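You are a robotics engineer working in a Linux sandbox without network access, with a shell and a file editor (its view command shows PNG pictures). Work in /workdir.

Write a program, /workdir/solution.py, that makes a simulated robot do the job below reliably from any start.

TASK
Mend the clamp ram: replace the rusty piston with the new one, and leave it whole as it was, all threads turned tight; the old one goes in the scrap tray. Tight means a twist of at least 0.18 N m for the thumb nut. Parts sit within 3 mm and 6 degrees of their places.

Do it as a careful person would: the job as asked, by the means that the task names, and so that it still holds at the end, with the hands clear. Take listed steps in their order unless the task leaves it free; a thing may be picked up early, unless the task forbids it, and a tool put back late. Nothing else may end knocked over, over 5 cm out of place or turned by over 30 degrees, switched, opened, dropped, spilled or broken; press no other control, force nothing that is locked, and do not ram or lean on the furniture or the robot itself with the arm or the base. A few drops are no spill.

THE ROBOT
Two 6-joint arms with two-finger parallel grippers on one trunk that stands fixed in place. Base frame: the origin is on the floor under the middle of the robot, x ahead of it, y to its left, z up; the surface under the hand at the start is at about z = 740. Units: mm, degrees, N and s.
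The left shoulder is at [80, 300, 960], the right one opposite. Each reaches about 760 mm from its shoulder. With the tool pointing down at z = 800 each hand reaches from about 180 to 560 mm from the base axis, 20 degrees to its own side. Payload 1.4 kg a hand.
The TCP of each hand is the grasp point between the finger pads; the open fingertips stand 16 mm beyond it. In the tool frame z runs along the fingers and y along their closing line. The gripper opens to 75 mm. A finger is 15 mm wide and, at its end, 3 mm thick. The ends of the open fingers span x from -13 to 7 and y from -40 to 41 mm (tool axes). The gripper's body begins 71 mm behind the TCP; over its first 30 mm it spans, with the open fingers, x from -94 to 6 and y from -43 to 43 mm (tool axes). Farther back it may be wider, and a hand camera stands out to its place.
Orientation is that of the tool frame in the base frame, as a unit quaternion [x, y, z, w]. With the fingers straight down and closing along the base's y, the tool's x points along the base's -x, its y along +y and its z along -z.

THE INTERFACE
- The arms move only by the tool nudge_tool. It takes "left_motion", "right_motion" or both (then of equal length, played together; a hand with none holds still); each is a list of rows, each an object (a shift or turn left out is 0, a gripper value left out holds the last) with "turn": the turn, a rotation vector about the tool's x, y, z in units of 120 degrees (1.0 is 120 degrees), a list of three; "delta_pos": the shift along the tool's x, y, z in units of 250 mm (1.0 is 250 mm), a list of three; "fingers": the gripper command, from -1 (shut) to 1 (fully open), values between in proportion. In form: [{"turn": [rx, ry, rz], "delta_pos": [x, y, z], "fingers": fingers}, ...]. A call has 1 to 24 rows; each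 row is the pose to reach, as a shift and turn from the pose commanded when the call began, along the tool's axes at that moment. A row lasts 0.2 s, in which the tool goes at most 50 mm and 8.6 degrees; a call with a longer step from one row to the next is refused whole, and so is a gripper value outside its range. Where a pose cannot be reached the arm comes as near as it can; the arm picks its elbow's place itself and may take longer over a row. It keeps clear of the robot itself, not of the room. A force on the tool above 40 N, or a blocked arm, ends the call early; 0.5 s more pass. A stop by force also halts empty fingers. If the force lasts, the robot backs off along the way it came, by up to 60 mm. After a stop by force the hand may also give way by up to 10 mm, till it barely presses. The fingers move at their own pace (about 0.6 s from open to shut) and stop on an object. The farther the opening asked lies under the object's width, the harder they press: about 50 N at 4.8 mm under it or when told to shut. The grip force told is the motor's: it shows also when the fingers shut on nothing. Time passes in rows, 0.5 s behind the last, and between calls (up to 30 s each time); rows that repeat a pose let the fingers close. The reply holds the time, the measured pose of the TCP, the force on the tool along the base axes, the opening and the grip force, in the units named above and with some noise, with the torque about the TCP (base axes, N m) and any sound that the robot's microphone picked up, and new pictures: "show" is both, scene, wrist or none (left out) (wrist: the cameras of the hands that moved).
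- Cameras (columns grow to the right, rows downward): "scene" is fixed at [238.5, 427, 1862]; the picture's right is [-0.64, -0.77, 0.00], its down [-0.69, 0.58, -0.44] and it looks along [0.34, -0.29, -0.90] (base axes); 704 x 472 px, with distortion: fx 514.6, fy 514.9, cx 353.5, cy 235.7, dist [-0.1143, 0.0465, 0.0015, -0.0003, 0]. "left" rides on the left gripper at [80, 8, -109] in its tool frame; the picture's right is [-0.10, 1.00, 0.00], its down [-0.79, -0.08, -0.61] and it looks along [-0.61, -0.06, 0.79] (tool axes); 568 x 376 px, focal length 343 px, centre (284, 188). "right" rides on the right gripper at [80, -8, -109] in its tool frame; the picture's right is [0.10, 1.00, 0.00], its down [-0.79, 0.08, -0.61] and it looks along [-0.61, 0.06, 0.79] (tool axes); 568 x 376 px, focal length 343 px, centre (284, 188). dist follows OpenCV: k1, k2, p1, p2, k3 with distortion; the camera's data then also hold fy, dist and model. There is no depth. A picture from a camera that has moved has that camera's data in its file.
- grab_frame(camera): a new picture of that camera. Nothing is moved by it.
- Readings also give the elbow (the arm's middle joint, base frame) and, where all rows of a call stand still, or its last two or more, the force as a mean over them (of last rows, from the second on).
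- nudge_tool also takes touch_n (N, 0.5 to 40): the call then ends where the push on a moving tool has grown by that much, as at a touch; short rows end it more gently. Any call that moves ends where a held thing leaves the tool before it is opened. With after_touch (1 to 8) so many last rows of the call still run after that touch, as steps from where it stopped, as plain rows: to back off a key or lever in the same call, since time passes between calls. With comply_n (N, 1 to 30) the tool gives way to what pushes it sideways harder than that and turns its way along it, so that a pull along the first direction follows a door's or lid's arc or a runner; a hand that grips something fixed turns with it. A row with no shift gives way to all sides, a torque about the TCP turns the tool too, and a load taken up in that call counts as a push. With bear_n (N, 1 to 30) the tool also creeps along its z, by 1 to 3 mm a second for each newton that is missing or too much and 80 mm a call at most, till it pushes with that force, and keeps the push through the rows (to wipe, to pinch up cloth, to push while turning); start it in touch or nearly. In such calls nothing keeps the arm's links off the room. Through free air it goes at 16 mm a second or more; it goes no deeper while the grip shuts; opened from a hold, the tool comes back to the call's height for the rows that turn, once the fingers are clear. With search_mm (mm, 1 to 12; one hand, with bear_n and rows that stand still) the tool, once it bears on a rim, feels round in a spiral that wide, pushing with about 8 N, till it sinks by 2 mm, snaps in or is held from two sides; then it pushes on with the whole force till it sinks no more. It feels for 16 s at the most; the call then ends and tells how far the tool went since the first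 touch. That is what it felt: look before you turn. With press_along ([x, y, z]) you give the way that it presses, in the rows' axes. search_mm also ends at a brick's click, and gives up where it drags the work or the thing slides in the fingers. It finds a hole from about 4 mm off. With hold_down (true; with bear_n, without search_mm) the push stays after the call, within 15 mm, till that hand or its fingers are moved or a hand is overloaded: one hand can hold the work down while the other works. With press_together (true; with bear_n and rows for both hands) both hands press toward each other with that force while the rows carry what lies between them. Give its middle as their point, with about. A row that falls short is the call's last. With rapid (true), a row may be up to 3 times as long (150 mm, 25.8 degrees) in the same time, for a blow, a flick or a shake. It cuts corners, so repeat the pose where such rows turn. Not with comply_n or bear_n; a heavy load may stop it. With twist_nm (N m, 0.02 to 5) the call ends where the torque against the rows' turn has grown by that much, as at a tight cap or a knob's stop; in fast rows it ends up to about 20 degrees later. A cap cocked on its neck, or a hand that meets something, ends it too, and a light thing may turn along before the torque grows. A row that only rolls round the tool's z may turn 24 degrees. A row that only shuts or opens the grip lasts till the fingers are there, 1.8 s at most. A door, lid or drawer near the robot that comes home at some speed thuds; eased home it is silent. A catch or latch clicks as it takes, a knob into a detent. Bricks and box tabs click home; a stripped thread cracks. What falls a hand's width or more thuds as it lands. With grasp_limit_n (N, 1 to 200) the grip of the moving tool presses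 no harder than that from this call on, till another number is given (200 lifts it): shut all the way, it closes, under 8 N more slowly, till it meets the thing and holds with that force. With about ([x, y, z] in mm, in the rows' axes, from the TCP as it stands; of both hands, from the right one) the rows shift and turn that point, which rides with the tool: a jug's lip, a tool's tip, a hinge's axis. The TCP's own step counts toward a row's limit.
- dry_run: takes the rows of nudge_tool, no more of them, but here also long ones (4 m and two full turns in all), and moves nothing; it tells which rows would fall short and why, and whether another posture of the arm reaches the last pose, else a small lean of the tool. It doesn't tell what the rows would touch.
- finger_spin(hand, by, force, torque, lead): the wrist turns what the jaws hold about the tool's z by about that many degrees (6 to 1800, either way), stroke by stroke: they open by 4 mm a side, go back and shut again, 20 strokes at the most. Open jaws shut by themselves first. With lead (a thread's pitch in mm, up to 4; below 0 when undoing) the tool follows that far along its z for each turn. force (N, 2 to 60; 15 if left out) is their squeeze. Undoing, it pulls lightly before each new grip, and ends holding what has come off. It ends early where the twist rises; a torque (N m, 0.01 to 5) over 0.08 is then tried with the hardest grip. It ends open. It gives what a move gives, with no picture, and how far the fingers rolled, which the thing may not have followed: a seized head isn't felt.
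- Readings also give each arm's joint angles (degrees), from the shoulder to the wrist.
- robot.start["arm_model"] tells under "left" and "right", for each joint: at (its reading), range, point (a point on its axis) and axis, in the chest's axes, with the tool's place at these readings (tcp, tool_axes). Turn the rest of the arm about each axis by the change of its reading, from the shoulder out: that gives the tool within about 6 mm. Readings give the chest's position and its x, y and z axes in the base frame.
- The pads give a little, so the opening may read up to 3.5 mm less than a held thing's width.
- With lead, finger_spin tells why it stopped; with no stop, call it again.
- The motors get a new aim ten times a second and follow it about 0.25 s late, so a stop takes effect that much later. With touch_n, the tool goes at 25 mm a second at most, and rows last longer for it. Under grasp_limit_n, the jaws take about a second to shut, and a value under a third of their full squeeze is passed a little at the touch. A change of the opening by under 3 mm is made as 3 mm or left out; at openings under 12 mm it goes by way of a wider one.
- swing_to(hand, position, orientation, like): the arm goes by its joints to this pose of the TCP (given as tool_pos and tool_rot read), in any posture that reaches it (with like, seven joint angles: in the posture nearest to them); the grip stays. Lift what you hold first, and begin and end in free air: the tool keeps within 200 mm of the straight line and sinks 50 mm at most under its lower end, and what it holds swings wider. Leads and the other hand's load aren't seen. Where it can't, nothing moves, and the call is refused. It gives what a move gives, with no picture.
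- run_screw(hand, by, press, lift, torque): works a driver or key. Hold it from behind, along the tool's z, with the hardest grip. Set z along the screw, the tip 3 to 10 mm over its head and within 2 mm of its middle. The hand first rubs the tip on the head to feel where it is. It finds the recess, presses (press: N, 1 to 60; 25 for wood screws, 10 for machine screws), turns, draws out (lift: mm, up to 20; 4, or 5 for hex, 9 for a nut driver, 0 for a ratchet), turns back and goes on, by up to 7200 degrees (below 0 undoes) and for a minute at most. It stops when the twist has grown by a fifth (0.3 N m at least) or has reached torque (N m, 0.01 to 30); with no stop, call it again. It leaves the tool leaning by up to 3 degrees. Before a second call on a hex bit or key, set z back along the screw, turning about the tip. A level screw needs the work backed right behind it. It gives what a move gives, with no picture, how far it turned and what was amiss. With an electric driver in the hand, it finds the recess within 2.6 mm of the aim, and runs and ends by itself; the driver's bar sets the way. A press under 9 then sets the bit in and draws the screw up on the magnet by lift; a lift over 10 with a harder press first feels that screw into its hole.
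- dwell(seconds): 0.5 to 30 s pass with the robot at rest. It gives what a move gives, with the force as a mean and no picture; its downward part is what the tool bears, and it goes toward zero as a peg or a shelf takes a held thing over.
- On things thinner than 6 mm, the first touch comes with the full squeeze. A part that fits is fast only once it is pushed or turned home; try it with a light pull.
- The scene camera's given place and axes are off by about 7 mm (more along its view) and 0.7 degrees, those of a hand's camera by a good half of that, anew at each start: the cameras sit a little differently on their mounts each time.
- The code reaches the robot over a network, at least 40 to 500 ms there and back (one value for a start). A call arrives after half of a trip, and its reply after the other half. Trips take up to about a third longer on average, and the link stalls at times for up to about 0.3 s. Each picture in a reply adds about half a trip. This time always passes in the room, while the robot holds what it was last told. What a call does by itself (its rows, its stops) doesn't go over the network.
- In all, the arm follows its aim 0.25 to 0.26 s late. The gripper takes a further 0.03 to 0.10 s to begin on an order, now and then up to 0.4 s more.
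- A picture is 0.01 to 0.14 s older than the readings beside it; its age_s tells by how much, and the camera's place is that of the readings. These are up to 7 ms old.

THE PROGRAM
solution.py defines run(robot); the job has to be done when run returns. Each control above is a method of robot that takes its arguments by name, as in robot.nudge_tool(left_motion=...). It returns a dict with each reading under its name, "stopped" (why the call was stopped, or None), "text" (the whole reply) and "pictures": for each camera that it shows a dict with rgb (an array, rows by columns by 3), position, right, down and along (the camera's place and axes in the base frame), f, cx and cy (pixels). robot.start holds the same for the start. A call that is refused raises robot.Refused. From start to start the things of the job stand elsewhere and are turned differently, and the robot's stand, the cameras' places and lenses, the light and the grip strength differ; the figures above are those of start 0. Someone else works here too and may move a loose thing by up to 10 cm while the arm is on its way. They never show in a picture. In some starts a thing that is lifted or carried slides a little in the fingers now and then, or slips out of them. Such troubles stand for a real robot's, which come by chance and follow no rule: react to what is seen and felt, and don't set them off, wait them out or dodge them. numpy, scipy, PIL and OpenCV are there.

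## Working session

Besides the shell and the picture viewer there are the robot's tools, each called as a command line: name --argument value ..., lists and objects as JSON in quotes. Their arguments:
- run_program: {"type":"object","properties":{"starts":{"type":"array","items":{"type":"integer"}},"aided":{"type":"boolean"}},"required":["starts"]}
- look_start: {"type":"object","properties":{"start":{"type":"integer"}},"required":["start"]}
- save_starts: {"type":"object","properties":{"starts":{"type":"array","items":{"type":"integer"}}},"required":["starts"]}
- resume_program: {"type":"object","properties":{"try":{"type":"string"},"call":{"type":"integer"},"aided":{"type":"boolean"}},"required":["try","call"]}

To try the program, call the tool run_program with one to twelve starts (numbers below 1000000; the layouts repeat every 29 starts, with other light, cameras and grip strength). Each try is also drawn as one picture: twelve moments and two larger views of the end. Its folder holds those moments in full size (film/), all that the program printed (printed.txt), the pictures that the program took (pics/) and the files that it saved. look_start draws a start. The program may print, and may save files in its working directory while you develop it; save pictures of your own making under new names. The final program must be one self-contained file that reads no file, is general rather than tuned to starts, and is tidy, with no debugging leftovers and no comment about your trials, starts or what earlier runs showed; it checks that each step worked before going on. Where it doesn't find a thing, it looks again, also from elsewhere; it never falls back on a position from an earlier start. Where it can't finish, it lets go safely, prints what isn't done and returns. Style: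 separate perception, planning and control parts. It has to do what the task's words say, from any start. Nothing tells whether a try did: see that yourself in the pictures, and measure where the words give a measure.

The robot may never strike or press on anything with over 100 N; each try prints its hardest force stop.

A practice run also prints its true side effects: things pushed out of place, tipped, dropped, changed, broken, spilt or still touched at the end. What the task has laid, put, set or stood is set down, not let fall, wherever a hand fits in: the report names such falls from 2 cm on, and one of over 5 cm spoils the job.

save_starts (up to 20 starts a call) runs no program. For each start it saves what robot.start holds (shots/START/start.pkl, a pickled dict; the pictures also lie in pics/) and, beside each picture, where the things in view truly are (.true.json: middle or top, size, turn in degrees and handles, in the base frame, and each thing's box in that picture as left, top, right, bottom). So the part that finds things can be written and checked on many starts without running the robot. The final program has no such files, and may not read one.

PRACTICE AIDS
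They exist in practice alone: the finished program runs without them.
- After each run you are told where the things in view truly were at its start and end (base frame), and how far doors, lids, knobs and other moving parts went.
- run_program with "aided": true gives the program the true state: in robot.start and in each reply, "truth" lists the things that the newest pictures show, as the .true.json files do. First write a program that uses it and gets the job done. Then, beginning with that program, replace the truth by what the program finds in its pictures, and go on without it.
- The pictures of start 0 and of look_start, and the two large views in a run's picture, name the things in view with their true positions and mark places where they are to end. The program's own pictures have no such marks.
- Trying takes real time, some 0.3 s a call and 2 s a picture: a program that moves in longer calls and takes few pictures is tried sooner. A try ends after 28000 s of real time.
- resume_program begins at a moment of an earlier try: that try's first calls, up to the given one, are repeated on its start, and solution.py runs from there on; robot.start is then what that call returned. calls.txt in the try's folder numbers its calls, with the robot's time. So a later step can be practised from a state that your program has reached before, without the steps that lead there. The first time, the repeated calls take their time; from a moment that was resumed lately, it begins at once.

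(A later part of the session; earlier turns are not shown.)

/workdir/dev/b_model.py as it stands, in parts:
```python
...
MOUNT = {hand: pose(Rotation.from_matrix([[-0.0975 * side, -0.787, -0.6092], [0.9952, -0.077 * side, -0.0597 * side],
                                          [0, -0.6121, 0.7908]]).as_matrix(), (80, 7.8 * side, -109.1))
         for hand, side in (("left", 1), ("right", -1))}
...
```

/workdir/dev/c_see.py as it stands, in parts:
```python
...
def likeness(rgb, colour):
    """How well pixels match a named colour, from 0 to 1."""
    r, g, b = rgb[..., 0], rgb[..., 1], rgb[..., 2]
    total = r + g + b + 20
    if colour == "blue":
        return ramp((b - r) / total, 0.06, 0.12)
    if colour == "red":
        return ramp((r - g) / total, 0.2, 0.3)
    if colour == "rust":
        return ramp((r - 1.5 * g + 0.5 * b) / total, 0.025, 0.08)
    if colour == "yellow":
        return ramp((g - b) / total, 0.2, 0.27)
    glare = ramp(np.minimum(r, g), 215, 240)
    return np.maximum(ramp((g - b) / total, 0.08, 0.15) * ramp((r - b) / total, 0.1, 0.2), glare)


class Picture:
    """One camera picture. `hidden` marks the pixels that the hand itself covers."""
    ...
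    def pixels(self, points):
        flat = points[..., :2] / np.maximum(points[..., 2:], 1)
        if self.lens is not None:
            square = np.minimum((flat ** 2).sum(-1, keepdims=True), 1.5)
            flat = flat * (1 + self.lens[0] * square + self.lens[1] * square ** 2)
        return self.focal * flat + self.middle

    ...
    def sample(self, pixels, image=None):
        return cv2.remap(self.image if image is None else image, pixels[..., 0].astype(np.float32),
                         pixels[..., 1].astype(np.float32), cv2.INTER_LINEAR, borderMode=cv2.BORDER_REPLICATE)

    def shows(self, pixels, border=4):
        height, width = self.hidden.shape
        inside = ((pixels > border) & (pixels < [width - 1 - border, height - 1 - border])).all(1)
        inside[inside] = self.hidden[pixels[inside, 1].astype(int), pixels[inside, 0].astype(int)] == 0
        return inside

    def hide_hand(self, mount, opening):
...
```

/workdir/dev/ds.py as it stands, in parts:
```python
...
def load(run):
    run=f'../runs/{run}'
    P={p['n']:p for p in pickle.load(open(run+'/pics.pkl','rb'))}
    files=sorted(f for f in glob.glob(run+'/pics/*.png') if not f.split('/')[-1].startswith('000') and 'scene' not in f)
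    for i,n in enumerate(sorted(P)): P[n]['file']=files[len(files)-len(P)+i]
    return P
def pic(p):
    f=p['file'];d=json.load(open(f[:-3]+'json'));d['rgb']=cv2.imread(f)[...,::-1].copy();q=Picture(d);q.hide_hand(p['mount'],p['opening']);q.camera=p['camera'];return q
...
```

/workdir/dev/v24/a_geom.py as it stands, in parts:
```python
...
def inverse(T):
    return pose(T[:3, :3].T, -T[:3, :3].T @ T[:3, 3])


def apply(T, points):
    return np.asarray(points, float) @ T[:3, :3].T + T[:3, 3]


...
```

```bash
cd /workdir/dev; sed -n 1,300p f_job.py
```

```text
class Rig:
    """Both arms with their cameras: getting about, and keeping the scene up to date."""

    def __init__(self, robot):
        self.robot, self.scene = robot, Scene()
        self.arms = {hand: Arm(robot, hand) for hand in ("left", "right")}
        self.in_the_way = set(self.arms)
        for arm in self.arms.values():
            picture = Picture(robot.start["pictures"][arm.hand])
            mount, fit = find_mount(picture, arm.mount, arm.opening)
            arm.mount = mount if fit.share > 0.4 else arm.mount

    @property
    def models(self):
        return {hand: arm.model for hand, arm in self.arms.items()}

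    def holder(self, part):
        return next((arm for arm in self.arms.values() if arm.part is part), None)

    def jolt(self):
        for model in self.models.values():
            model.jolt()

    # ---- getting about ----

    def travel(self, arm, goal, opening=None):
        points = hand_points(round(max(arm.opening, opening or 0)))
        if arm.part:
            points = np.vstack([points, apply(arm.hold, arm.part.outline)])
        bodies = self.scene.bodies(but=arm.part) if arm.model.sightings else []
        arm.play(arm.spaced(route(arm.model, arm.want, goal, points, bodies), 25 if arm.part else 35), opening)

    def make_room(self, hand=None):
        """Send the arms to their sides, all but the one of this hand."""
        for other in sorted(self.in_the_way - {hand}, key=lambda name: self.arms[name].part is not None):
            arm, side = self.arms[other], 1 if other == "left" else -1
            place = (310, 370 * side, 1070 if arm.part else 1010)
            self.travel(arm, arm.model.base @ pose(hand_axes(15 * side, 10), place))
            self.in_the_way.discard(other)

    def use(self, hand):
        """Make room for one arm to work, and return it."""
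        self.make_room(hand)
        self.in_the_way.add(hand)
        return self.arms[hand]

    def watchers(self, arm):
        """Bring the other hand's camera, if there is room, to where it sees the top of the ram from the side."""
        other = self.arms["left" if arm.hand == "right" else "right"]
        points = np.vstack([apply(arm.tool, hand_points(75)) + height * UP for height in (-80, -40, 0)])
        tool = sideline(other.model, 130 * UP, 1 if other.hand == "left" else -1, points)
        if tool is None:
            return []
        self.in_the_way.add(other.hand)
        self.travel(other, tool)
        return [other]

    def hover(self, arm, tool, opening):
        """Go to a pose over the ram, and make sure that the ram is where it is thought to be."""
        self.travel(arm, tool, opening)
        if not self.look(arm).sighted:
            self.check_ram(arm)
            self.travel(arm, tool, opening)

    # ---- looking ----

    def look(self, arm):
        """Take a picture; calibrate by the ram where it shows, and measure what the hands hold."""
        picture = arm.picture()
        holders = [holder for holder in self.arms.values() if holder.part]
        for holder in holders:
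            holder.part.pose = holder.load
        fit = fit_camera(picture, self.scene.ram(), self.scene.loose(), arm.mount, arm.model.sightings < 2)
        if fit:
            dbg('   sight', arm.hand, difference(picture.camera @ inverse(arm.mount), arm.tool))  # DBG
            arm.model.add(picture.q, picture.camera @ inverse(arm.mount), fit.covariance)
            picture.sighted = True
        for holder in holders:
            if holder is arm:
                picture.camera = arm.tool @ arm.mount
            if holder is arm or fit:
                self.measure_hold(holder, picture, [] if holder is arm else finger_bodies(holder.tool, holder.opening))
        return picture

    def measure_hold(self, arm, picture, fingers):
        tool, part = arm.tool, arm.part
        others, frame = self.scene.bodies(but=part) + fingers, tool @ pose(p=PINCH)
        doubt = arm.doubt + np.diag(np.square([0.5, 0.3, 0.5, 0.2, 0.4, 0.2]))
        found, fit = fit_part(picture, part, arm.load, others, frame, doubt)
        if fit.share < 0.62:
            for slide in SLIDES:
                guess = frame @ twist_pose(slide) @ inverse(frame) @ arm.load
                other = fit_part(picture, part, guess, others, frame, [4, 0.7, 4, 1, 6, 1], (12, 8, 5, 3, 2, 2))
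                if other[1].found > 1.1 * fit.found + 3:
                    found, fit = other
        dbg('   hold change', difference(found, arm.load))  # DBG
        if fit.share > 0.45:
            arm.hold, arm.doubt = inverse(tool) @ found, fit.covariance
        part.pose = arm.load
        dbg_true(self, part)  # DBG

    def overview(self, bodies):
        """Where the scene camera shows these bodies, in the base frame."""
        self.make_room()
        picture = Picture(self.robot.grab_frame(camera="scene")["pictures"]["scene"])
        picture.camera = picture.told_pose
        return [T for _, T in candidates(picture, bodies, (100, -600, 900, 700, BOARD_LEVEL), range(-90, 90, 10), 4)]

    def find_ram(self):
        for place in self.overview(self.scene.ram())[:3]:
            dbg('ram', place[:3, 3], heading_of(place))  # DBG
            for arm in self.arms.values():
                arm.model = Calibration(arm.kinematics, inverse(place))
            try:
                for hand in ("right", "left"):
                    self.calibrate(self.use(hand))
                return
            except Setback:
                self.make_room()
        raise Setback("the ram was not found")

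    def calibrate(self, arm):
        for swing, distance in ((0, 340), (35, 300), (-35, 300), (0, 420), (60, 360)):
            if arm.model.sightings < 3:
                self.travel(arm, viewpoint(arm.model, 80 * UP, distance, swing))
                self.look(arm)
        if arm.model.sightings < 2:
            raise Setback(f"the {arm.hand} camera does not see the ram")

    def check_ram(self, arm):
        for swing in (0, 35):
            self.travel(arm, viewpoint(arm.model, 80 * UP, 340, swing))
            picture = self.look(arm)
            if picture.sighted:
                return picture
        self.find_ram()
        raise Setback("the ram had moved")

    def find_tray(self):
        places = self.overview([([TRAY_SHAPE], np.eye(4))])
        if not places:
            raise Setback("the scrap tray was not found")
        self.scene.tray = self.arms["left"].model.nominal @ places[0]
        dbg('tray', self.scene.tray[:3, 3])  # DBG

    def survey(self, place, distance, swing=0):
        """A picture of a place on the board, taken by the nearer hand."""
        arm = self.use("left" if place[1] > -80 else "right")
        self.travel(arm, viewpoint(arm.model, np.r_[place[:2], 0], distance, swing))
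        return self.look(arm)

    def rust_in_tray(self):
        floor = np.mgrid[-45:46:5, -75:76:5, 15:16].reshape(3, -1).T
        picture = self.survey(self.scene.tray[:3, 3], 380)
        share = colour_share(picture, apply(self.scene.tray, floor), self.scene.ram(), ("rust",)) or 0
        dbg('   rust share', share)  # DBG
        return share > 0.04

    def spot(self, picture, part):
        """Correct the pose of a loose part if it is seen about where it should be; else it counts as lost."""
        found, fit = fit_nearby(picture, part, part.pose, self.scene.bodies(but=part))
        if not fit.good:
            part.lose()
            return False
        part.pose = found
        dbg_true(self, part)  # DBG
        return True

    def locate(self, part):
        """Look for a part whose place is not known: on the ram, where it was last, then all over the board."""
        if part.pose is not None:
            return
        views = [(place, 400) for place in ((60, 250), (120, 60), (60, 380), (60, -150), (-20, 100), (60, -330))]
        if part.last_seen is not None:
            views = [(part.last_seen, 360, swing) for swing in (0, 50)] + views
            if length((part.last_seen - part.seat[:3, 3])[:2]) < 30:
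                level = self.level_of(self.check_ram(self.use("left")), part, np.arange(0, part.guided + 3, 5))
                if level is not None:
                    return part.sit(level)
        for view in views:
            glimpse = search(self.survey(*view), part, self.scene.bodies())
            for swing in (-25, 35) * (glimpse is not None):
                if part.pose is None:
                    part.pose = search(self.survey(glimpse[:3, 3], 340, swing), part, self.scene.bodies())
            if part.pose is not None:
                dbg_true(self, part)  # DBG
                return
        raise Setback(f"the {part.name} was not found")

    def level_of(self, picture, part, levels):
        level = fit_level(picture, part, levels, self.scene.bodies(but=part))
        dbg('   LEVEL', part.name, level)  # DBG
        dbg_true(self, part)  # DBG
        return level


class Fitter(Rig):
    """Takes parts, puts them down, fits them to the ram and turns its nuts."""

    # ---- taking and putting ----

    def reach_down(self, arm, goal):
        """Lower the open hand from straight above to `goal`."""
        arm.settle(pose(goal[:3, :3], np.r_[goal[:2, 3], arm.tool[2, 3]]), PINCH, (2.5, 8, 2, 3), 3)
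        arm.go(goal, pace=8, free=False)
        if arm.lag[2] > 8:
            raise Setback("the fingers met something")
        arm.accept()

    def pick(self, part, goal=None, rise=0.0):
        """Take a part, if it can be such that it can be put at `goal` from `rise` above; returns the arm."""
        def sighted():
            picture = self.look(arm)
            if not part.seated and not self.spot(picture, part):
                raise Setback(f"the {part.name} is not where it was")
            return pose(nearest_axes(part.pose, axes, part.is_round), part.pose[:3, 3]) @ inverse(hold)

        if self.holder(part):
            return self.use(self.holder(part).hand)
        if part.upright:
            plan = best_grasp(self.models, self.scene, part, goal, rise) or best_grasp(self.models, self.scene, part)
        else:
            plan = righting_grasp(self.models, self.scene, part)
        if not plan:
            if not part.seated:
                part.lose()
            raise Setback(f"no hand can get at the {part.name}")
        arm, hold, tool = self.use(plan[0]), *plan[1:]
        axes, above = (tool @ hold)[:3, :3], (part.top - apply(tool, PINCH)[2] + 25) * UP
        dbg('PICK', part.name, arm.hand, heading_of(tool[:, 1:]) - 90, 180 - tilt_of(tool), 'tilt', tilt_of(part.pose))  # DBG
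        if part.seated:
            self.hover(arm, shifted(tool, above), room_for(part))
        else:
            self.travel(arm, viewpoint(arm.model, apply(part.pose, part.height / 3 * UP), 260 + part.height / 2))
            self.travel(arm, shifted(sighted(), above), room_for(part))
            tool = sighted()
        self.reach_down(arm, tool)
        tool = sighted()
        arm.settle(tool, PINCH, (1.5, 2, 1.2, 1.5), 4)
        arm.hold = inverse(arm.tool) @ tool @ hold
        arm.hold[1, 3] = hold[1, 3]
        arm.doubt = np.diag(np.square([2, 0.5, 2, 0.7, 1.5, 1]))
        arm.grip(0, part.squeeze)
        self.jolt()
        arm.check_grip(part)
        guided, was = (part.guided - part.level) * part.seated, (part.pose, part.seated)
        arm.part, part.seated = part, False
        if not self.lift(arm, guided):
            arm.part, (part.pose, part.seated) = None, was
            raise Setback(f"the {part.name} does not come off")
        self.look(arm)
        return arm

    def fetch(self, part, goal, rise):
        """Take a part, first standing it up if it has fallen; returns the arm and the tool pose to put it at `goal`."""
        for _ in range(6):
            self.locate(part)
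            if part.upright:
                arm = self.pick(part, goal, rise)
                stance = best_stance(arm.model, part, arm.hold, goal, rise - 5, self.scene.bodies(but=part))
                if stance:
                    return arm, stance[1]
            self.park(part, goal[:2, 3])
        raise Setback(f"the {part.name} cannot be brought to its place")

    def lift(self, arm, guided):
        """Draw the held part up in stages, off what guides it. Returns whether it came; if not, it is put back."""
        place, sag = arm.load, arm.part.sag
        for height in np.linspace(14, max(guided + 10, 14), int(guided / 25 + 1.9)):
            arm.steer(place, height + sag, 6)
            for radius in (1, 2):
                if arm.lag[2] < -8 - sag:
                    arm.wiggle(radius, radius / 2)
            dbg('   lift lag', arm.lag, 'drift', difference(arm.load, place))  # DBG
            if arm.lag[2] < -8 - sag:
                arm.steer(place, 0, 6)
                return False
        arm.accept()
        return True

    def lower(self, arm, place, depth):
        """Press the held part toward `depth` under `place`; returns how far above `place` it comes to rest."""
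        arm.go(shifted(arm.tool_for(place), -depth * UP), pace=4, free=False)
        dbg('   lower', difference(arm.load, place)[:5], 'lag', arm.lag[:3])  # DBG
        return arm.load[2, 3] - place[2, 3]

    def release(self, arm):
        arm.relax()
        part, arm.part = arm.part, None
        part.pose = pose(turn([0, 0, heading_of(arm.load)]), arm.load[:3, 3])
        arm.grip(room_for(part))
        arm.rise(part.top - apply(arm.tool, PINCH)[2] + 35)

    def ground(self, arm, place, height, colours):
        """Hold the part so high over `place`; returns how much of the ground round there has these colours."""
        self.travel(arm, shifted(place @ inverse(arm.hold), height * UP))
        picture = self.look(arm)
        points = place[:3, 3] + drum(min(arm.part.radius + 8, 40), 0, 0, "none").edges(UP, 5)[0]
        share = colour_share(picture, points, self.scene.ram() + [arm.part.body], colours)
        dbg('   ground', share)  # DBG
```

```bash
cd /workdir/dev; sed -n 300,570p f_job.py; cat dbg.py x0.py x1.py s7.py ds.py t3.py
```

```text
        dbg('   ground', share)  # DBG
        return share

    def set_down(self, arm, place):
        part = arm.part
        arm.settle(shifted(arm.tool_for(place), 18 * UP), arm.hold[:3, 3], (3, 4, 1.2, 3), 4)
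        for depth in (10, 18, 26):
            rest = self.lower(arm, place, depth)
            if rest > 9:
                raise Setback(f"the {part.name} met something")
            if rest + depth > 6:
                break
        self.release(arm)
        if tilt_of(place) > 5:
            part.lose()
        else:
            self.spot(self.look(arm), part)

    def park(self, part, toward=(0, 0)):
        """Put a part on a free spot of the board, on its way toward a place."""
        arm = self.pick(part)
        for place in itertools.islice(parking_places(arm.model, self.scene, part, arm.hold, toward), 0, 20, 2):
            dbg('PARK', place[:3, 3], tilt_of(place))  # DBG
            if (self.ground(arm, place, 30, ("red", "brass", "blue", "rust")) or 0) < 0.15:
                self.set_down(arm, place)
                return self.locate(part)
        raise Setback(f"there is no room for the {part.name}")

    def scrap(self, part):
        if self.scene.tray is None:
            self.find_tray()
        if part.pose is None and self.rust_in_tray():
            return
        arm, tool = self.fetch(part, shifted(self.scene.tray, TRAY_FLOOR * UP), 65)
        place = tool @ arm.hold
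        share = self.ground(arm, place, 55, ("yellow",))
        if share is not None and share < 0.6:
            self.scene.tray = None
            raise Setback("the scrap tray is not where it was")
        self.set_down(arm, place)
        if part.pose is None:
            raise Setback(f"the {part.name} is not seen standing in the tray")

    # ---- fitting ----

    def align(self, arm, eyes, level):
        """Hold the part still at that height over its seat."""
        for height, slack in ((level + 3, (2, 3, 1, 1)), (level, (0.8, 2, 0.7, 0.6))):
            for eye in eyes:
                self.look(eye)
            arm.settle(arm.tool_for(shifted(arm.part.seat, height * UP)), arm.hold[:3, 3], slack)

    def work_in(self, arm, level, depth, wanted):
        """Press the held part to `depth` under `level`, and wiggle it till it has come under `wanted`."""
        place = arm.tool_for(shifted(arm.part.seat, level * UP)) @ arm.hold
        self.lower(arm, place, depth)
        for radius in (1, 1.6, 2.2):
            if arm.level >= wanted:
                arm.steer(place, -depth, 4)
                arm.wiggle(radius, 0 if arm.part.is_round else radius)
                dbg('   wiggle', radius, difference(arm.load, place)[:5])  # DBG
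        return arm.level < wanted

    def descend(self, arm, level):
        """Let the held part down what guides it in stages; returns whether it came to about that level."""
        return all(self.work_in(arm, stage, 0, stage + 9) for stage in np.arange(level, arm.level - 15, 22)[::-1])

    def enter(self, arm, eyes, rim):
        """Work the held part past a rim at that level, aiming anew where it catches; returns whether it went."""
        for _ in range(3):
            self.align(arm, eyes, rim + 6)
            if self.work_in(arm, rim, 11, rim - 4.5):
                return True
            dbg('MISFIT', arm.part.name, rim)  # DBG
            arm.relax()
            eyes += self.watchers(arm) if len(eyes) == 1 else []
        return False

    def insert(self, arm, eyes, rest):
        """Take the held part from over the ram down to the level `rest`; returns whether it got there."""
        if not self.enter(arm, eyes, arm.part.guided):
            return False
        studs = STUD_TOP - BARREL_TOP
        if arm.part is self.scene.head and not (self.descend(arm, studs + 9) and self.enter(arm, eyes, studs)):
            return False
        return self.descend(arm, rest + 12) and any(self.work_in(arm, rest, depth, rest + 2) for depth in (10, 20, 35))

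    def fit(self, part):
        """Put a part on the ram; a nut is left lying on its thread."""
        rest = THREAD_LENGTH if part in self.scene.nuts else 0
        self.locate(part)
        if part.seated and part.level < rest + 2:
            return
        arm, tool = self.fetch(part, part.seat, part.guided + 20)
        self.travel(arm, shifted(tool, (part.guided + 20) * UP))
        eyes = [arm] + (self.watchers(arm) if part.guided > 30 else [])
        if not self.insert(arm, eyes, rest):
            arm.relax()
            if self.lift(arm, max(part.guided - arm.level, 0)):
                self.park(part)
            raise Setback(f"the {part.name} did not go in")
        self.release(arm)
        self.jolt()
        part.sit(rest)
        level = self.level_of(self.look(eyes[-1]), part, (rest,))
        if level is None or abs(level - rest) > 2:
            part.lose()
            raise Setback(f"the {part.name} is not seen in its place")

    # ---- turning the nuts ----

    def reach_nut(self, nut, way):
        """Put open fingers round a nut; returns the arm and the tool poses of a stroke (`way` 1 undoes it)."""
        plan = best_strokes(self.models, self.scene, nut)
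        if not plan:
            raise Setback(f"no hand can turn the {nut.name}")
        arm, tools = self.use(plan[0]), plan[1][::way]
        middle, level = len(tools) // 2, nut.level
        self.hover(arm, shifted(tools[middle], (level + 30) * UP), nut.width + 14)
        self.reach_down(arm, shifted(tools[middle], level * UP))
        self.look(arm)
        arm.settle(shifted(tools[middle], level * UP), PINCH, (1.5, 2, 1.2, 3), 4)
        arm.sweep(tools[middle::-1], level, nut.width + 11)
        return arm, tools

    def stroke(self, arm, nut, tools, way):
        """Grip the nut, turn it through the tool poses, let go and turn back."""
        rise = way * PITCH * (len(tools) - 1) / 36
        level = np.clip(nut.level + rise / 2, 0, THREAD_LENGTH) - (way < 0)
        arm.sweep(tools, level, 0)
        arm.check_grip(nut)
        nut.sit(nut.level + rise)
        arm.sweep(tools[::-1], level, nut.width + 11)

    def unscrew(self, nut):
        arm, tools = self.reach_nut(nut, 1)
        nut.sit(min(nut.level, THREAD_LENGTH - 0.8))
        while nut.level < THREAD_LENGTH + 0.4:
            self.stroke(arm, nut, tools, 1)
        nut.sit(THREAD_LENGTH)
        self.jolt()

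    def run_down(self, nut):
        """Turn a nut down till it just meets the head; one nut drawn tight alone would tip the head."""
        arm, tools = self.reach_nut(nut, -1)
        for _ in range(22):
            steps = int((nut.level - 0.2) / PITCH * 36)
            if steps < 7:
                return
            self.stroke(arm, nut, tools[:steps + 1], -1)
            if 0.5 < nut.level < 3:
                level = self.level_of(self.look(arm), nut, np.arange(nut.level, THREAD_LENGTH + 1, 2))
                if level is not None:
                    nut.sit(level)
        raise Setback(f"the {nut.name} does not go down its thread")

    def tighten(self, nut):
        """Turn a nut in small steps till the wrist feels it tight; returns how far the hand turned."""
        arm, tools = self.reach_nut(nut, -1)
        twists, total = [], 0
        for _ in range(4):
            arm.grip(0)
            arm.check_grip(nut)
            start, angle = inverse(nut.seat) @ arm.tool, 0
            while angle < 10 * len(tools) - 25 and not is_tight(twists):
                angle += 12 if not twists or max(twists[-3:]) < 0.2 else 6
                arm.go(nut.seat @ pose(turn([0, 0, -angle])) @ start, free=False)
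                twists.append(arm.torque[2])
            total += angle
            dbg('   twists', total, np.array(twists))  # DBG
            arm.relax()
            self.jolt()
            if is_tight(twists):
                arm.grip(nut.width + 11)
                nut.sit()
                return total
            arm.sweep(tools[angle // 10::-1], -0.5, nut.width + 11)
        raise Setback(f"the {nut.name} does not get tight")


def is_tight(twists):
    """Whether these twists (N m, as read, with the wrist's friction in them) show a tight nut."""
    twists = np.array(twists)
    return (twists > 0.55).any() or (twists > 0.43).sum() >= 2 or (twists > 0.34).sum() >= 10


class Job(Fitter):
    """The steps of the repair, each tried again after a setback."""

    ATTEMPTS = 7

    def steps(self):
        scene = self.scene
        steps = [("find the ram", self.find_ram), ("find the scrap tray", self.find_tray),
                 ("find the new piston", functools.partial(self.locate, scene.new))]
        steps += [(f"take off the {part.name}", functools.partial(self.take_off, part))
                  for part in (scene.pad, *scene.nuts, scene.head)]
        steps += [("put the rusty piston in the scrap tray", functools.partial(self.scrap, scene.old))]
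        steps += [(f"fit the {part.name}", functools.partial(self.fit, part)) for part in (scene.new, scene.head)]
        for nut in scene.nuts:
            steps += [(f"fit the {nut.name}", functools.partial(self.fit, nut)),
                      (f"run down the {nut.name}", functools.partial(self.run_down, nut))]
        return steps + [("tighten the thumb nuts", self.tighten_nuts),
                        ("fit the rubber pad", functools.partial(self.fit, scene.pad)),
                        ("check the ram", self.inspect)]

    def take_off(self, part):
        self.locate(part)
        if part.seated and part in self.scene.nuts:
            self.unscrew(part)
        if self.holder(part) or length(part.pose[:2, 3]) < 100:
            self.park(part)

    def tighten_nuts(self):
        """Tighten the nuts by turns, till one is found still tight."""
        for count, nut in enumerate(self.scene.nuts[::-1] * 3):
            if self.tighten(nut) < 60 and count >= 2:
                return

    def inspect(self):
        unseen = [self.scene.head, *self.scene.nuts, self.scene.pad]
        for hand, swing in (("left", 0), ("left", 50), ("right", 0)):
            if unseen:
                arm = self.use(hand)
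                self.travel(arm, viewpoint(arm.model, 110 * UP, 320, swing))
                picture = self.look(arm)
                levels = [self.level_of(picture, part, (0,)) for part in unseen]
                unseen = [part for part, level in zip(unseen, levels) if level is None or abs(level) > 2.5]
        if unseen:
            raise Setback(f"the {unseen[0].name} is not seen in its place")

    def recover(self):
        """Take the push off the arms, and let go of what is not carried."""
        for hand in self.in_the_way:
            arm = self.arms[hand]
            arm.relax()
            if not arm.part and arm.squeeze > 5:
                arm.grip(arm.opening + 14)

    def attempt(self, step):
        for count in range(self.ATTEMPTS):
            try:
                if count:
                    self.recover()
                step()
                return True
            except Setback as setback:
                print("Setback:", setback)
        return False

    def put_away(self):
        for arm in self.arms.values():
            if arm.part:
                self.park(arm.part)
        self.make_room()

    def do(self):
        steps = self.steps()
        while steps and self.attempt(steps[0][1]):
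            dbg('DONE', steps[0][0], self.arms['left'].reply['time'], self.arms['right'].reply['time'])  # DBG
            steps.pop(0)
            dbg_checkpoint(str(len(steps)), self)  # DBG
        self.attempt(lambda: (self.recover(), self.put_away()))
        print("Not done: " + "; ".join(name for name, _ in steps) if steps else "The ram is mended.")


import pickle,os,sys,time
np.set_printoptions(suppress=True,linewidth=220,precision=2)
DBG={'calls':0,'pics':[],'verbose':1,'truth':None}
def dbg(*a):
    print(*[round(float(x),2) if isinstance(x,(float,np.floating)) else x for x in a])
def dbg_call(arm,what,options,opening,n):
    r=arm.reply
    DBG.setdefault('log',[]).append((DBG['calls'],arm.hand,arm.want,arm.side,arm.q,r['stopped'],options,n,arm.force,arm.torque,arm.opening,arm.model.slack))
    extra={k:v for k,v in r.items() if not(k.startswith(('left_','right_','chest','stopped in')) or k in('text','pictures','truth','time','stopped') or 'allow' in k)}
    if DBG['verbose'] or r['stopped'] or extra:
        dbg(f"[{DBG['calls']}]",r['time'],arm.hand[0],what,n,options or '',np.ravel(opening)[-1] if opening is not None else '','p',np.round(arm.tool[:3,3],1),'F',np.round(arm.force,1),'Tz',arm.torque[2],'w',arm.opening,arm.squeeze,(r['stopped'] or '')[:90],extra or '')
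def dbg_picture(arm,p):
    p.n=DBG['calls'];DBG['pics'].append({'n':p.n,'hand':arm.hand,'opening':arm.opening,'mount':arm.mount,'camera':p.camera,'q':p.q,'fits':[],'truth':DBG['truth']})
def dbg_fit(name,p,fit,targets):
    if DBG['pics']: DBG['pics'][-1]['fits'].append((name,[([(s.is_round,s.centre,s.half,s.colour,s.blind) for s in so],fit.correction@T) for so,T in targets],fit.share,fit.found))
    dbg(f"[{DBG['calls']}]   fit",name,fit.share,fit.found,np.sqrt(np.diag(fit.covariance)))
class Spy:
    def __init__(s,r): s.r=r;s.start=r.start;s.Refused=r.Refused
    def __getattr__(s,n):
        f=getattr(s.r,n)
        def g(**k):
            o=f(**k)
            if n!='dry_run': DBG['calls']+=1
            if 'truth' in o: DBG['truth']=o['truth']
            return o
        return g
def dbg_save():
    pickle.dump(DBG['pics'],open('pics.pkl','wb'));pickle.dump(DBG.get('log'),open('log.pkl','wb'))
def truth(name):
    return [(np.array(t['centre']),t['yaw'],t['tilt']) for t in DBG['truth'] if t['name']==name]
class _P(pickle.Pickler):
    def persistent_id(s,o):
        if isinstance(o,Spy): return 'robot'
        if isinstance(o,type) and globals().get(o.__name__) is o and o.__module__==Spy.__module__: return 'c:'+o.__name__
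        if isinstance(o,list):
            for k in('BARREL','HEAD','NUT','PAD','OLD_PISTON','NEW_PISTON','TRAY'):
                if globals().get(k) is o: return 'c:'+k
def dbg_checkpoint(name,state):
    _P(open(f'ck_{name}.pkl','wb')).dump((DBG['calls'],DBG['truth'],state));print('CHECKPOINT',name,'call',DBG['calls'])
def dbg_restore(robot,run,name):
    import glob
    class U(pickle.Unpickler):
        def persistent_load(s,p): return robot if p=='robot' else globals()[p[2:]]
    DBG['calls'],DBG['truth'],state=U(open(glob.glob(f'/workdir/runs/{run}*/ck_{name}.pkl')[0],'rb')).load();return state
def dbg_true(job,part):
    if not DBG['truth'] or part.pose is None: return
    B=DBG.setdefault('c',truth('ram barrel')[0][0]*[1,1,0]+752*UP if truth('ram barrel') else None)
    if B is None: del DBG['c'];return
    mine=apply(part.pose,[0,0,part.height/2]);T=truth(part.name.replace('left ','').replace('right ',''))
    if T:
        t=min(T,key=lambda t:length(t[0]-B-mine));dbg('      true',part.name,t[0]-B,t[1],t[2],'mine',np.round(mine,1),heading_of(part.pose),tilt_of(part.pose))
def run(robot):
    robot=Spy(robot);DBG['truth']=robot.start.get('truth')
    try: exp(robot)
    finally: dbg_save()
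def exp(robot):
    Job(robot).do()
# offline test of search on pictures with truth
exec(open('ds.py').read()+'\n'+open('d_plan.py').read())
import os,time
V=len(sys.argv)>4
def dbg(*a):
    if V: print(*[round(float(x),2) if isinstance(x,(float,np.floating)) else x for x in a])
def dbg_fit(*a): pass
run,name=sys.argv[1:3];P=load(run)
for n in map(int,sys.argv[3].split(',')):
    p=P[n];q=pic(p);S=Scene();part=[x for x in S.parts if x.name==name][0]
    f=[f for f in p['fits'] if f[0]=='ram'];ram=S.ram()
    if f:
        B=bodies(f[-1]);ram=[(s,inverse(B[0][1])@T) for s,T in B]
        if f[-1][2]>.45 and f[-1][3]>80: q.camera=inverse(B[0][1])
    t=time.time();r=search(q,part,ram)
    c=[np.array(t['centre'])*[1,1,0]+752*UP for t in p['truth'] if t['name']=='ram barrel']
    T=[(np.array(t['centre'])-c[0],t['yaw'],t['tilt']) for t in p['truth'] if t['name'] in name] if c else ''
    print(run,n,None if r is None else (apply(r,[0,0,part.height/2]),round(heading_of(r)),round(tilt_of(r))),T,round(time.time()-t,1))
import sys,pickle,glob,json
exec(open('a_geom.py').read()+open('b_model.py').read()+open('c_see.py').read())
np.set_printoptions(suppress=True,linewidth=200,precision=2)
def dbg_fit(*a): pass
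def load(run):
    run=f'../runs/{run}'
    P={p['n']:p for p in pickle.load(open(run+'/pics.pkl','rb'))}
    files=sorted(f for f in glob.glob(run+'/pics/*.png') if not f.split('/')[-1].startswith('000') and 'scene' not in f)
    for i,n in enumerate(sorted(P)): P[n]['file']=files[len(files)-len(P)+i]
    return P
def pic(p):
    f=p['file'];d=json.load(open(f[:-3]+'json'));d['rgb']=cv2.imread(f)[...,::-1].copy();q=Picture(d);q.hide_hand(p['mount'],p['opening']);q.camera=p['camera'];return q
def bodies(f):
    return [([Solid(r,c,h,(c[2]-h[2],c[2]+h[2]),col,bl) for r,c,h,col,bl in so],T) for so,T in f[1]]
exec(open('a_geom.py').read()+open('b_model.py').read()+open('c_see.py').read()+open('d_plan.py').read())
import pickle,json,glob,time,sys
np.set_printoptions(suppress=True,precision=0,linewidth=200)
def hl(T): return f"h{heading_of(T[:,1:])-90:.0f}l{180-tilt_of(T):.0f}"
def setup(s):
    st=pickle.load(open(f'../shots/{s}/start.pkl','rb'))
    T={t['name']:np.array(t.get('centre',t.get('top'))) for f in glob.glob(f'../shots/{s}/pics/*.true.json') for t in json.load(open(f))['things']}
    c=T['ram barrel']*[1,1,0]+752*UP
    M={h:Calibration(Kinematics(st,h),pose(p=-c)) for h in('left','right')}
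    S=Scene();S.tray=pose(turn([0,0,90]),(50,-300,0));S.new.pose=pose(p=(T.get('new piston',c+[100,200,0])-c)*[1,1,0])
    return c,M,S
if __name__=='__main__':
  for s in map(int,sys.argv[1:]):
    c,M,S=setup(s);t=time.time();o=[]
    for p in (S.pad,*S.nuts,S.head):
        if p in S.nuts:
            h,run=best_strokes(M,S,p);o.append(f'S{h[0]}{len(run)*10-10}')
        g=best_grasp(M,S,p,None,0)
        if not g: o.append('NONE '+p.name);p.seated=False;p.pose=None;continue
        p.pose=next(parking_places(M[g[0]],S,p,g[1],(0,0)));p.seated=False
        o.append(f'{g[0][0]}:{hl(g[2])}@{p.pose[0,3]:.0f},{p.pose[1,3]:.0f}')
    g=best_grasp(M,S,S.old,pose(p=(50,-300,4)),65);o.append('OLD '+(f'{g[0][0]}:{hl(g[2])}' if g else 'NONE'));S.old.seated=False;S.old.pose=None
    for p in (S.new,S.head,*S.nuts,S.pad):
        g=best_grasp(M,S,p,p.seat,p.guided+20);o.append(f'{g[0][0]}:l{180-tilt_of(g[2]):.0f}' if g else 'NONE');p.sit()
    print(s,c[:2],' '.join(o),round(time.time()-t),flush=True)
```

```bash
cd /workdir/dev; python3 s7.py 024_start34 "scrap tray" 183 v; cat ov.py; python3 ov.py 024_start34 1 2 - 183 5 7 9
```

```text
cand 0.3 [  71. -298.    0.]
   option 0 0 [  60.96 -297.55  -13.13] 89.97 0.48 181 0.33
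cand 0.1 [  44. -220.    0.]
   option 0 0 [  43.14 -209.37    0.03] 100.49 0.07 26 0.12
024_start34 183 None [(array([  51., -299.,   15.]), -90.0, 0)] 2.3
# ov.py run scale cols crop(x0,y0,x1,y1 or -) n1 n2 ... : overlays (upright)
exec(open('a_geom.py').read()+open('b_model.py').read()+open('c_see.py').read())
import sys,pickle,glob,json
from mont import mont
run=f'../runs/{sys.argv[1]}';sc=float(sys.argv[2]);cols=int(sys.argv[3]);crop=sys.argv[4]
try: P={p['n']:p for p in pickle.load(open(run+'/pics.pkl','rb'))}
except Exception: P={}
files=sorted(f for f in glob.glob(run+'/pics/*.png') if not f.split('/')[-1].startswith('000') and 'scene' not in f)
ims=[];lab=[]
for a in sys.argv[5:]:
    n=int(a.rstrip('r'));p=P.get(n)
    n=min(P,key=lambda k:abs(k-n));p=P[n];f=files[len(files)-len(P)+sorted(P).index(n)]
    im=cv2.imread(f);d=json.load(open(f[:-3]+'json'));d['rgb']=im[...,::-1];pic=Picture(d)
    im=cv2.resize((255*(im/255)**.75).astype(np.uint8),None,fx=sc,fy=sc,interpolation=cv2.INTER_CUBIC)
    if p and a[-1]!='r':
        if 'mount' in p: pic.hide_hand(p['mount'],p['opening'])
        last={f[0]:f for f in p['fits']}
        for k,(name,bodies,sh,fo) in enumerate(last.values()):
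            B=[]
            for so,T in bodies:
                S=[]
                for r,c,h,col,bl in so:
                    s=Solid(r,c,h,(c[2]-h[2],c[2]+h[2]),col,bl);S.append(s)
                B.append((S,T))
            pts=visible_edges(pic,B,[],2.0/sc)[0]
            for u,v in np.round((pic.pixels(pts)+.5)*sc-.5).astype(int):
                if 0<=v<im.shape[0] and 0<=u<im.shape[1]: im[v,u]=[(0,255,0),(255,0,255),(0,255,255),(255,255,0)][k%4]
    if crop!='-':
        x0,y0,x1,y1=[int(int(v)*sc) for v in crop.split(',')];im=im[y0:y1,x0:x1]
    ims.append(im if 'scene' in f else np.ascontiguousarray(im[::-1,::-1]));lab.append(a)
mont(ims,'/tmp/a.png',cols,1.0,lab)
```

View /tmp/a.png

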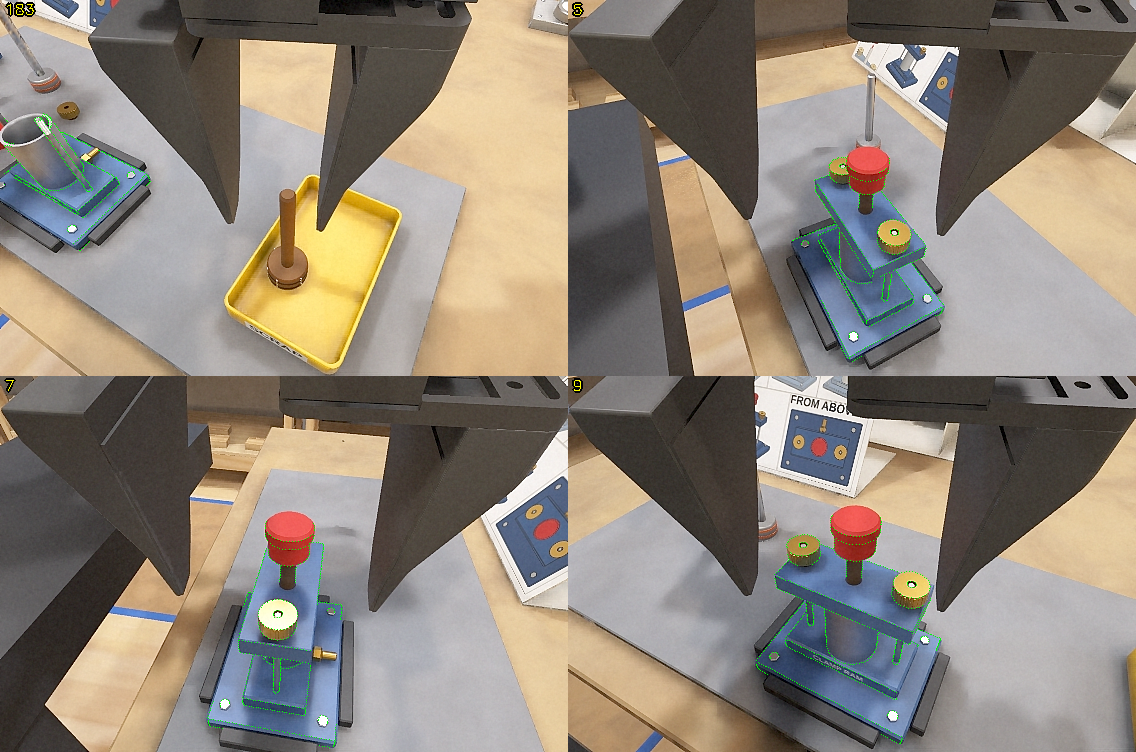

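```bash
cd /workdir/dev; cat > s8.py <<'E'
exec(open('ds.py').read())
import os
out=[]
for s in range(29):
    st=pickle.load(open(f'../shots/{s}/start.pkl','rb'))
    for cam in ('right','scene'):
        d=st['pictures'][cam];p=Picture(d)
        th=[t for f in glob.glob(f'../shots/{s}/pics/*{cam}*.true.json') for t in json.load(open(f))['things'] if t['name']=='scrap tray']
        if not th: continue
        t=th[0];c=np.array(t.get('centre',t.get('top')))
        g=np.mgrid[-60:61:6,-35:36:6,0:1].reshape(3,-1).T+[c[0],c[1],757]
        if cam=='right': p.hide_hand(MOUNT['right'],75)
        px=p.pixels(apply(inverse(p.told_pose),g));ok=p.shows(px)
        if ok.sum()<20: continue
        rgb=p.sample(px[ok][None])[0];tot=rgb.sum(1)+20
        print(s,cam,ok.sum(),np.percentile((rgb[:,1]-rgb[:,2])/tot,[10,50,90]),np.percentile((rgb[:,0]-rgb[:,2])/tot,[10,50,90]),np.median(rgb,0), t.get('size'), t.get('yaw'))
E
python3 s8.py | head -40; python3 - <<'E'
import os;os.chdir('/workdir/dev')
exec(open('ds.py').read())
P=load('024_start34');q=pic(P[183])
im=q.image[::-1,::-1]
for n,(x,y) in dict(floor=(350,250),floor2=(290,320),wall=(385,215),table=(520,200),table2=(100,350),table3=(450,80),board=(420,280)).items():
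    r=im[y,x];print(n,r,(r[1]-r[2])/(r.sum()+20),(r[0]-r[1])/(r.sum()+20))
E
```

```text
0 right 76 [0.07 0.23 0.29] [0.12 0.32 0.37] [167.4  130.05  44.54] [110.0, 170.0, 30.0] -90.0
0 scene 252 [0.29 0.31 0.33] [0.37 0.4  0.41] [209.65 173.07  34.9 ] [110.0, 170.0, 30.0] -90.0
1 right 204 [0.21 0.23 0.24] [0.31 0.32 0.35] [231.53 183.14  68.79] [110.0, 170.0, 30.0] -90.0
1 scene 252 [0.24 0.25 0.27] [0.35 0.38 0.4 ] [231.94 175.89  50.88] [110.0, 170.0, 30.0] -90.0
2 right 218 [0.22 0.25 0.26] [0.31 0.34 0.35] [207.65 165.79  55.59] [110.0, 170.0, 30.0] -90.0
2 scene 252 [0.27 0.3  0.31] [0.38 0.44 0.46] [200.7  148.72  27.67] [110.0, 170.0, 30.0] -90.0
3 right 124 [0.25 0.26 0.27] [0.36 0.37 0.4 ] [188.71 144.41  40.83] [110.0, 170.0, 30.0] -90.0
3 scene 252 [0.28 0.3  0.32] [0.38 0.41 0.44] [201.73 155.47  32.66] [110.0, 170.0, 30.0] -90.0
4 right 129 [0.2  0.26 0.27] [0.31 0.35 0.37] [229.23 183.48  56.63] [110.0, 170.0, 30.0] -90.0
4 scene 252 [0.25 0.28 0.3 ] [0.36 0.39 0.41] [181.31 141.61  34.42] [110.0, 170.0, 30.0] -90.0
5 right 203 [0.2  0.21 0.22] [0.24 0.26 0.3 ] [239.65 209.84  91.24] [110.0, 170.0, 30.0] -90.0
5 scene 252 [0.01 0.26 0.31] [0.01 0.34 0.44] [191.09 177.83  53.52] [110.0, 170.0, 30.0] -90.0
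6 right 77 [0.25 0.28 0.29] [0.37 0.39 0.4 ] [202.01 155.36  38.5 ] [110.0, 170.0, 30.0] -90.0
6 scene 252 [0.23 0.25 0.27] [0.32 0.36 0.37] [210.15 164.69  51.29] [110.0, 170.0, 30.0] -90.0
7 right 252 [0.22 0.24 0.26] [0.32 0.34 0.36] [218.73 173.67  59.48] [110.0, 170.0, 30.0] -90.0
7 scene 252 [0.03 0.29 0.3 ] [0.06 0.42 0.44] [201.16 145.9   34.52] [110.0, 170.0, 30.0] -90.0
8 right 188 [0.22 0.29 0.3 ] [0.33 0.38 0.4 ] [209.87 166.55  41.27] [110.0, 170.0, 30.0] -90.0
8 scene 252 [0.24 0.27 0.28] [0.32 0.34 0.36] [232.23 194.64  60.1 ] [110.0, 170.0, 30.0] -90.0
9 right 98 [0.28 0.29 0.3 ] [0.38 0.39 0.4 ] [230.1  183.91  45.03] [110.0, 170.0, 30.0] -90.0
9 scene 252 [0.25 0.27 0.29] [0.33 0.35 0.37] [221.46 184.63  53.17] [110.0, 170.0, 30.0] -90.0
10 right 144 [0.25 0.27 0.29] [0.36 0.37 0.39] [210.8  168.22  45.76] [110.0, 170.0, 30.0] -90.0
10 scene 252 [0.02 0.27 0.32] [0.04 0.37 0.42] [216.33 171.93  40.89] [110.0, 170.0, 30.0] -90.0
11 right 249 [0.25 0.26 0.28] [0.36 0.37 0.39] [210.03 163.01  46.37] [110.0, 170.0, 30.0] -90.0
11 scene 252 [0.03 0.27 0.32] [0.03 0.38 0.44] [121.47  92.8   25.51] [110.0, 170.0, 30.0] -90.0
12 right 217 [0.24 0.25 0.26] [0.32 0.34 0.35] [227.24 185.44  61.59] [110.0, 170.0, 30.0] -90.0
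12 scene 252 [0.25 0.27 0.28] [0.33 0.37 0.38] [229.65 183.85  51.71] [110.0, 170.0, 30.0] -90.0
13 right 252 [0.21 0.23 0.26] [0.33 0.34 0.37] [239.26 182.98  64.3 ] [110.0, 170.0, 30.0] -90.0
13 scene 252 [0.05 0.24 0.27] [0.09 0.33 0.37] [217.33 171.55  52.9 ] [110.0, 170.0, 30.0] -90.0
14 right 217 [0.23 0.25 0.27] [0.32 0.34 0.35] [232.13 189.22  60.9 ] [110.0, 170.0, 30.0] -90.0
14 scene 252 [0.25 0.28 0.29] [0.35 0.38 0.4 ] [222.39 176.65  46.17] [110.0, 170.0, 30.0] -90.0
15 right 217 [0.23 0.25 0.26] [0.3  0.32 0.34] [254.42 212.74  72.82] [110.0, 170.0, 30.0] -90.0
15 scene 252 [0.25 0.27 0.31] [0.31 0.33 0.38] [251.04 218.55  65.96] [110.0, 170.0, 30.0] -90.0
16 right 82 [0.24 0.27 0.28] [0.33 0.36 0.37] [213.37 172.43  49.05] [110.0, 170.0, 30.0] -90.0
16 scene 252 [0.23 0.25 0.27] [0.32 0.35 0.36] [219.79 177.33  55.46] [110.0, 170.0, 30.0] -90.0
17 right 107 [0.06 0.27 0.28] [0.13 0.37 0.39] [236.82 183.88  49.86] [110.0, 170.0, 30.0] -90.0
17 scene 252 [0.25 0.26 0.28] [0.33 0.35 0.37] [253.81 205.57  64.51] [110.0, 170.0, 30.0] -90.0
18 right 100 [0.28 0.29 0.3 ] [0.39 0.39 0.4 ] [223.05 176.5   41.77] [110.0, 170.0, 30.0] -90.0
18 scene 252 [0.24 0.25 0.26] [0.3  0.34 0.35] [234.08 194.43  63.05] [110.0, 170.0, 30.0] -90.0
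19 right 220 [0.23 0.26 0.28] [0.34 0.37 0.38] [229.65 178.76  51.16] [110.0, 170.0, 30.0] -90.0
19 scene 252 [0.03 0.21 0.27] [0.06 0.32 0.39] [186.11 138.94  48.53] [110.0, 170.0, 30.0] -90.0
floor [253.83 227.85 100.12] 0.21225154 0.043177444
floor2 [254.2  217.11  99.78] 0.19850016 0.06275138
wall [180.5  119.17   6.53] 0.34529912 0.18800738
table [229.59 194.56 137.73] 0.09765965 0.060198337
table2 [195.97 160.05 115.75] 0.090074584 0.07304446
table3 [224.99 188.43 139.95] 0.084550746 0.06375578
board [169.97 163.24 162.08] 0.002257645 0.013059108
```

```bash
cd /workdir/dev; sed -i 's|return ramp((g - b) / total, 0.2, 0.27)|return ramp((g - b) / total, 0.14, 0.2)|' c_see.py; python3 s7.py 024_start34 "scrap tray" 183 v; ls ../runs | tr '\n' ' '; for r in ../runs/02[2-4]_*; do echo $r; grep -n "PICK rusty\|DONE put the rusty" $r/printed.txt | head -3; done; cat s6.py
```

```text
cand 0.82 [  56. -298.    0.]
   option 0 0 [  51.4  -299.85    1.65] 89.96 0.59 210 0.88
024_start34 183 (array([  51.4 , -299.85,   16.65]), 90, 0) [(array([  51., -299.,   15.]), -90.0, 0)] 1.3
002_start1 004_start3 005_start12 005_start2 006_start16 007_start12 008_start12 009_start12 010_start12 011_start12 012_start12 013_start12 014_start0 014_start12 014_start17 014_start7 015_start12 015_start3 016_start12 017_start12 018_start12 019_start12 020_start12 021_start12 022_start0 022_start1 022_start12 022_start17 022_start24 022_start7 023_start12 023_start7 024_start29 024_start34 024_start38 024_start42 ../runs/022_start0
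298:PICK rusty piston right 45.0 50.0
321:PICK rusty piston right 45.0 50.0
343:PICK rusty piston right 45.0 50.0
../runs/022_start1
290:PICK rusty piston right 60.0 24.0
333:DONE put the rusty piston in the scrap tray 359.6 409.4
../runs/022_start12
312:PICK rusty piston right 45.0 24.0
358:DONE put the rusty piston in the scrap tray 313.8 360.2
../runs/022_start17
286:PICK rusty piston left -15.0 50.0
336:DONE put the rusty piston in the scrap tray 389.9 4.7
../runs/022_start24
318:PICK rusty piston right 45.0 16.0
368:DONE put the rusty piston in the scrap tray 352.0 383.9
../runs/022_start7
299:PICK rusty piston right 30.0 24.0
347:DONE put the rusty piston in the scrap tray 333.3 364.7
../runs/023_start12
../runs/023_start7
../runs/024_start29
../runs/024_start34
347:PICK rusty piston right 60.0 24.0 tilt 0.0
424:DONE put the rusty piston in the scrap tray 355.6 405.9
../runs/024_start38
387:PICK rusty piston right 45.0 50.0 tilt 0.0
437:DONE put the rusty piston in the scrap tray 398.7 440.8
../runs/024_start42
544:PICK rusty piston right 45.0 24.0 tilt 0.0
578:PICK rusty piston right -60.0 60.0 tilt 0.0
587:PICK rusty piston right -60.0 60.0 tilt 0.0
exec(open('ds.py').read())
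from mont import mont
def show(q,B,oth,sc=2):
    im=cv2.resize(q.rgb[...,::-1].copy(),None,fx=sc,fy=sc,interpolation=cv2.INTER_CUBIC)
    pts,nor,col=visible_edges(q,B,oth,2.5);px=q.pixels(pts);off,w=seek_edges(q,px,nor,col,2)
    ok=(np.abs(off)<np.maximum(.9,.5*q.focal/pts[:,2]))&(w>.2)
    for (u,v),o,ww in zip(np.round((px+.5)*sc-.5).astype(int),ok,w): cv2.circle(im,(int(u),int(v)),2,(0,255,0) if o else (0,0,255) if ww>.2 else (255,0,255),-1)
    return np.ascontiguousarray(im[::-1,::-1])
if __name__=='__main__':
  P=load(sys.argv[1]);ims=[]
  def dbg_fit(n,p,f,t): DB.append(f)
  for n in map(int,sys.argv[2:]):
    DB=[];p=P[n];q=pic(p);f=[f for f in p['fits'] if f[0]=='ram'][-1];B=bodies(f);ram=[(s,inverse(B[0][1])@T) for s,T in B]
    g=[g for g in p['fits'] if g[0]!='ram'];oth=[(s,q.camera@T) for s,T in bodies(g[-1])] if g else []
    V=in_view(q,ram);O=in_view(q,oth);fit_camera(q,ram,oth,p['mount'],False)
    ims.append(show(q,[(s,DB[-1].correction@T) for s,T in V],O)[250:,300:900])
  mont(ims,'/tmp/a.png',2,1.0,sys.argv[2:])
```

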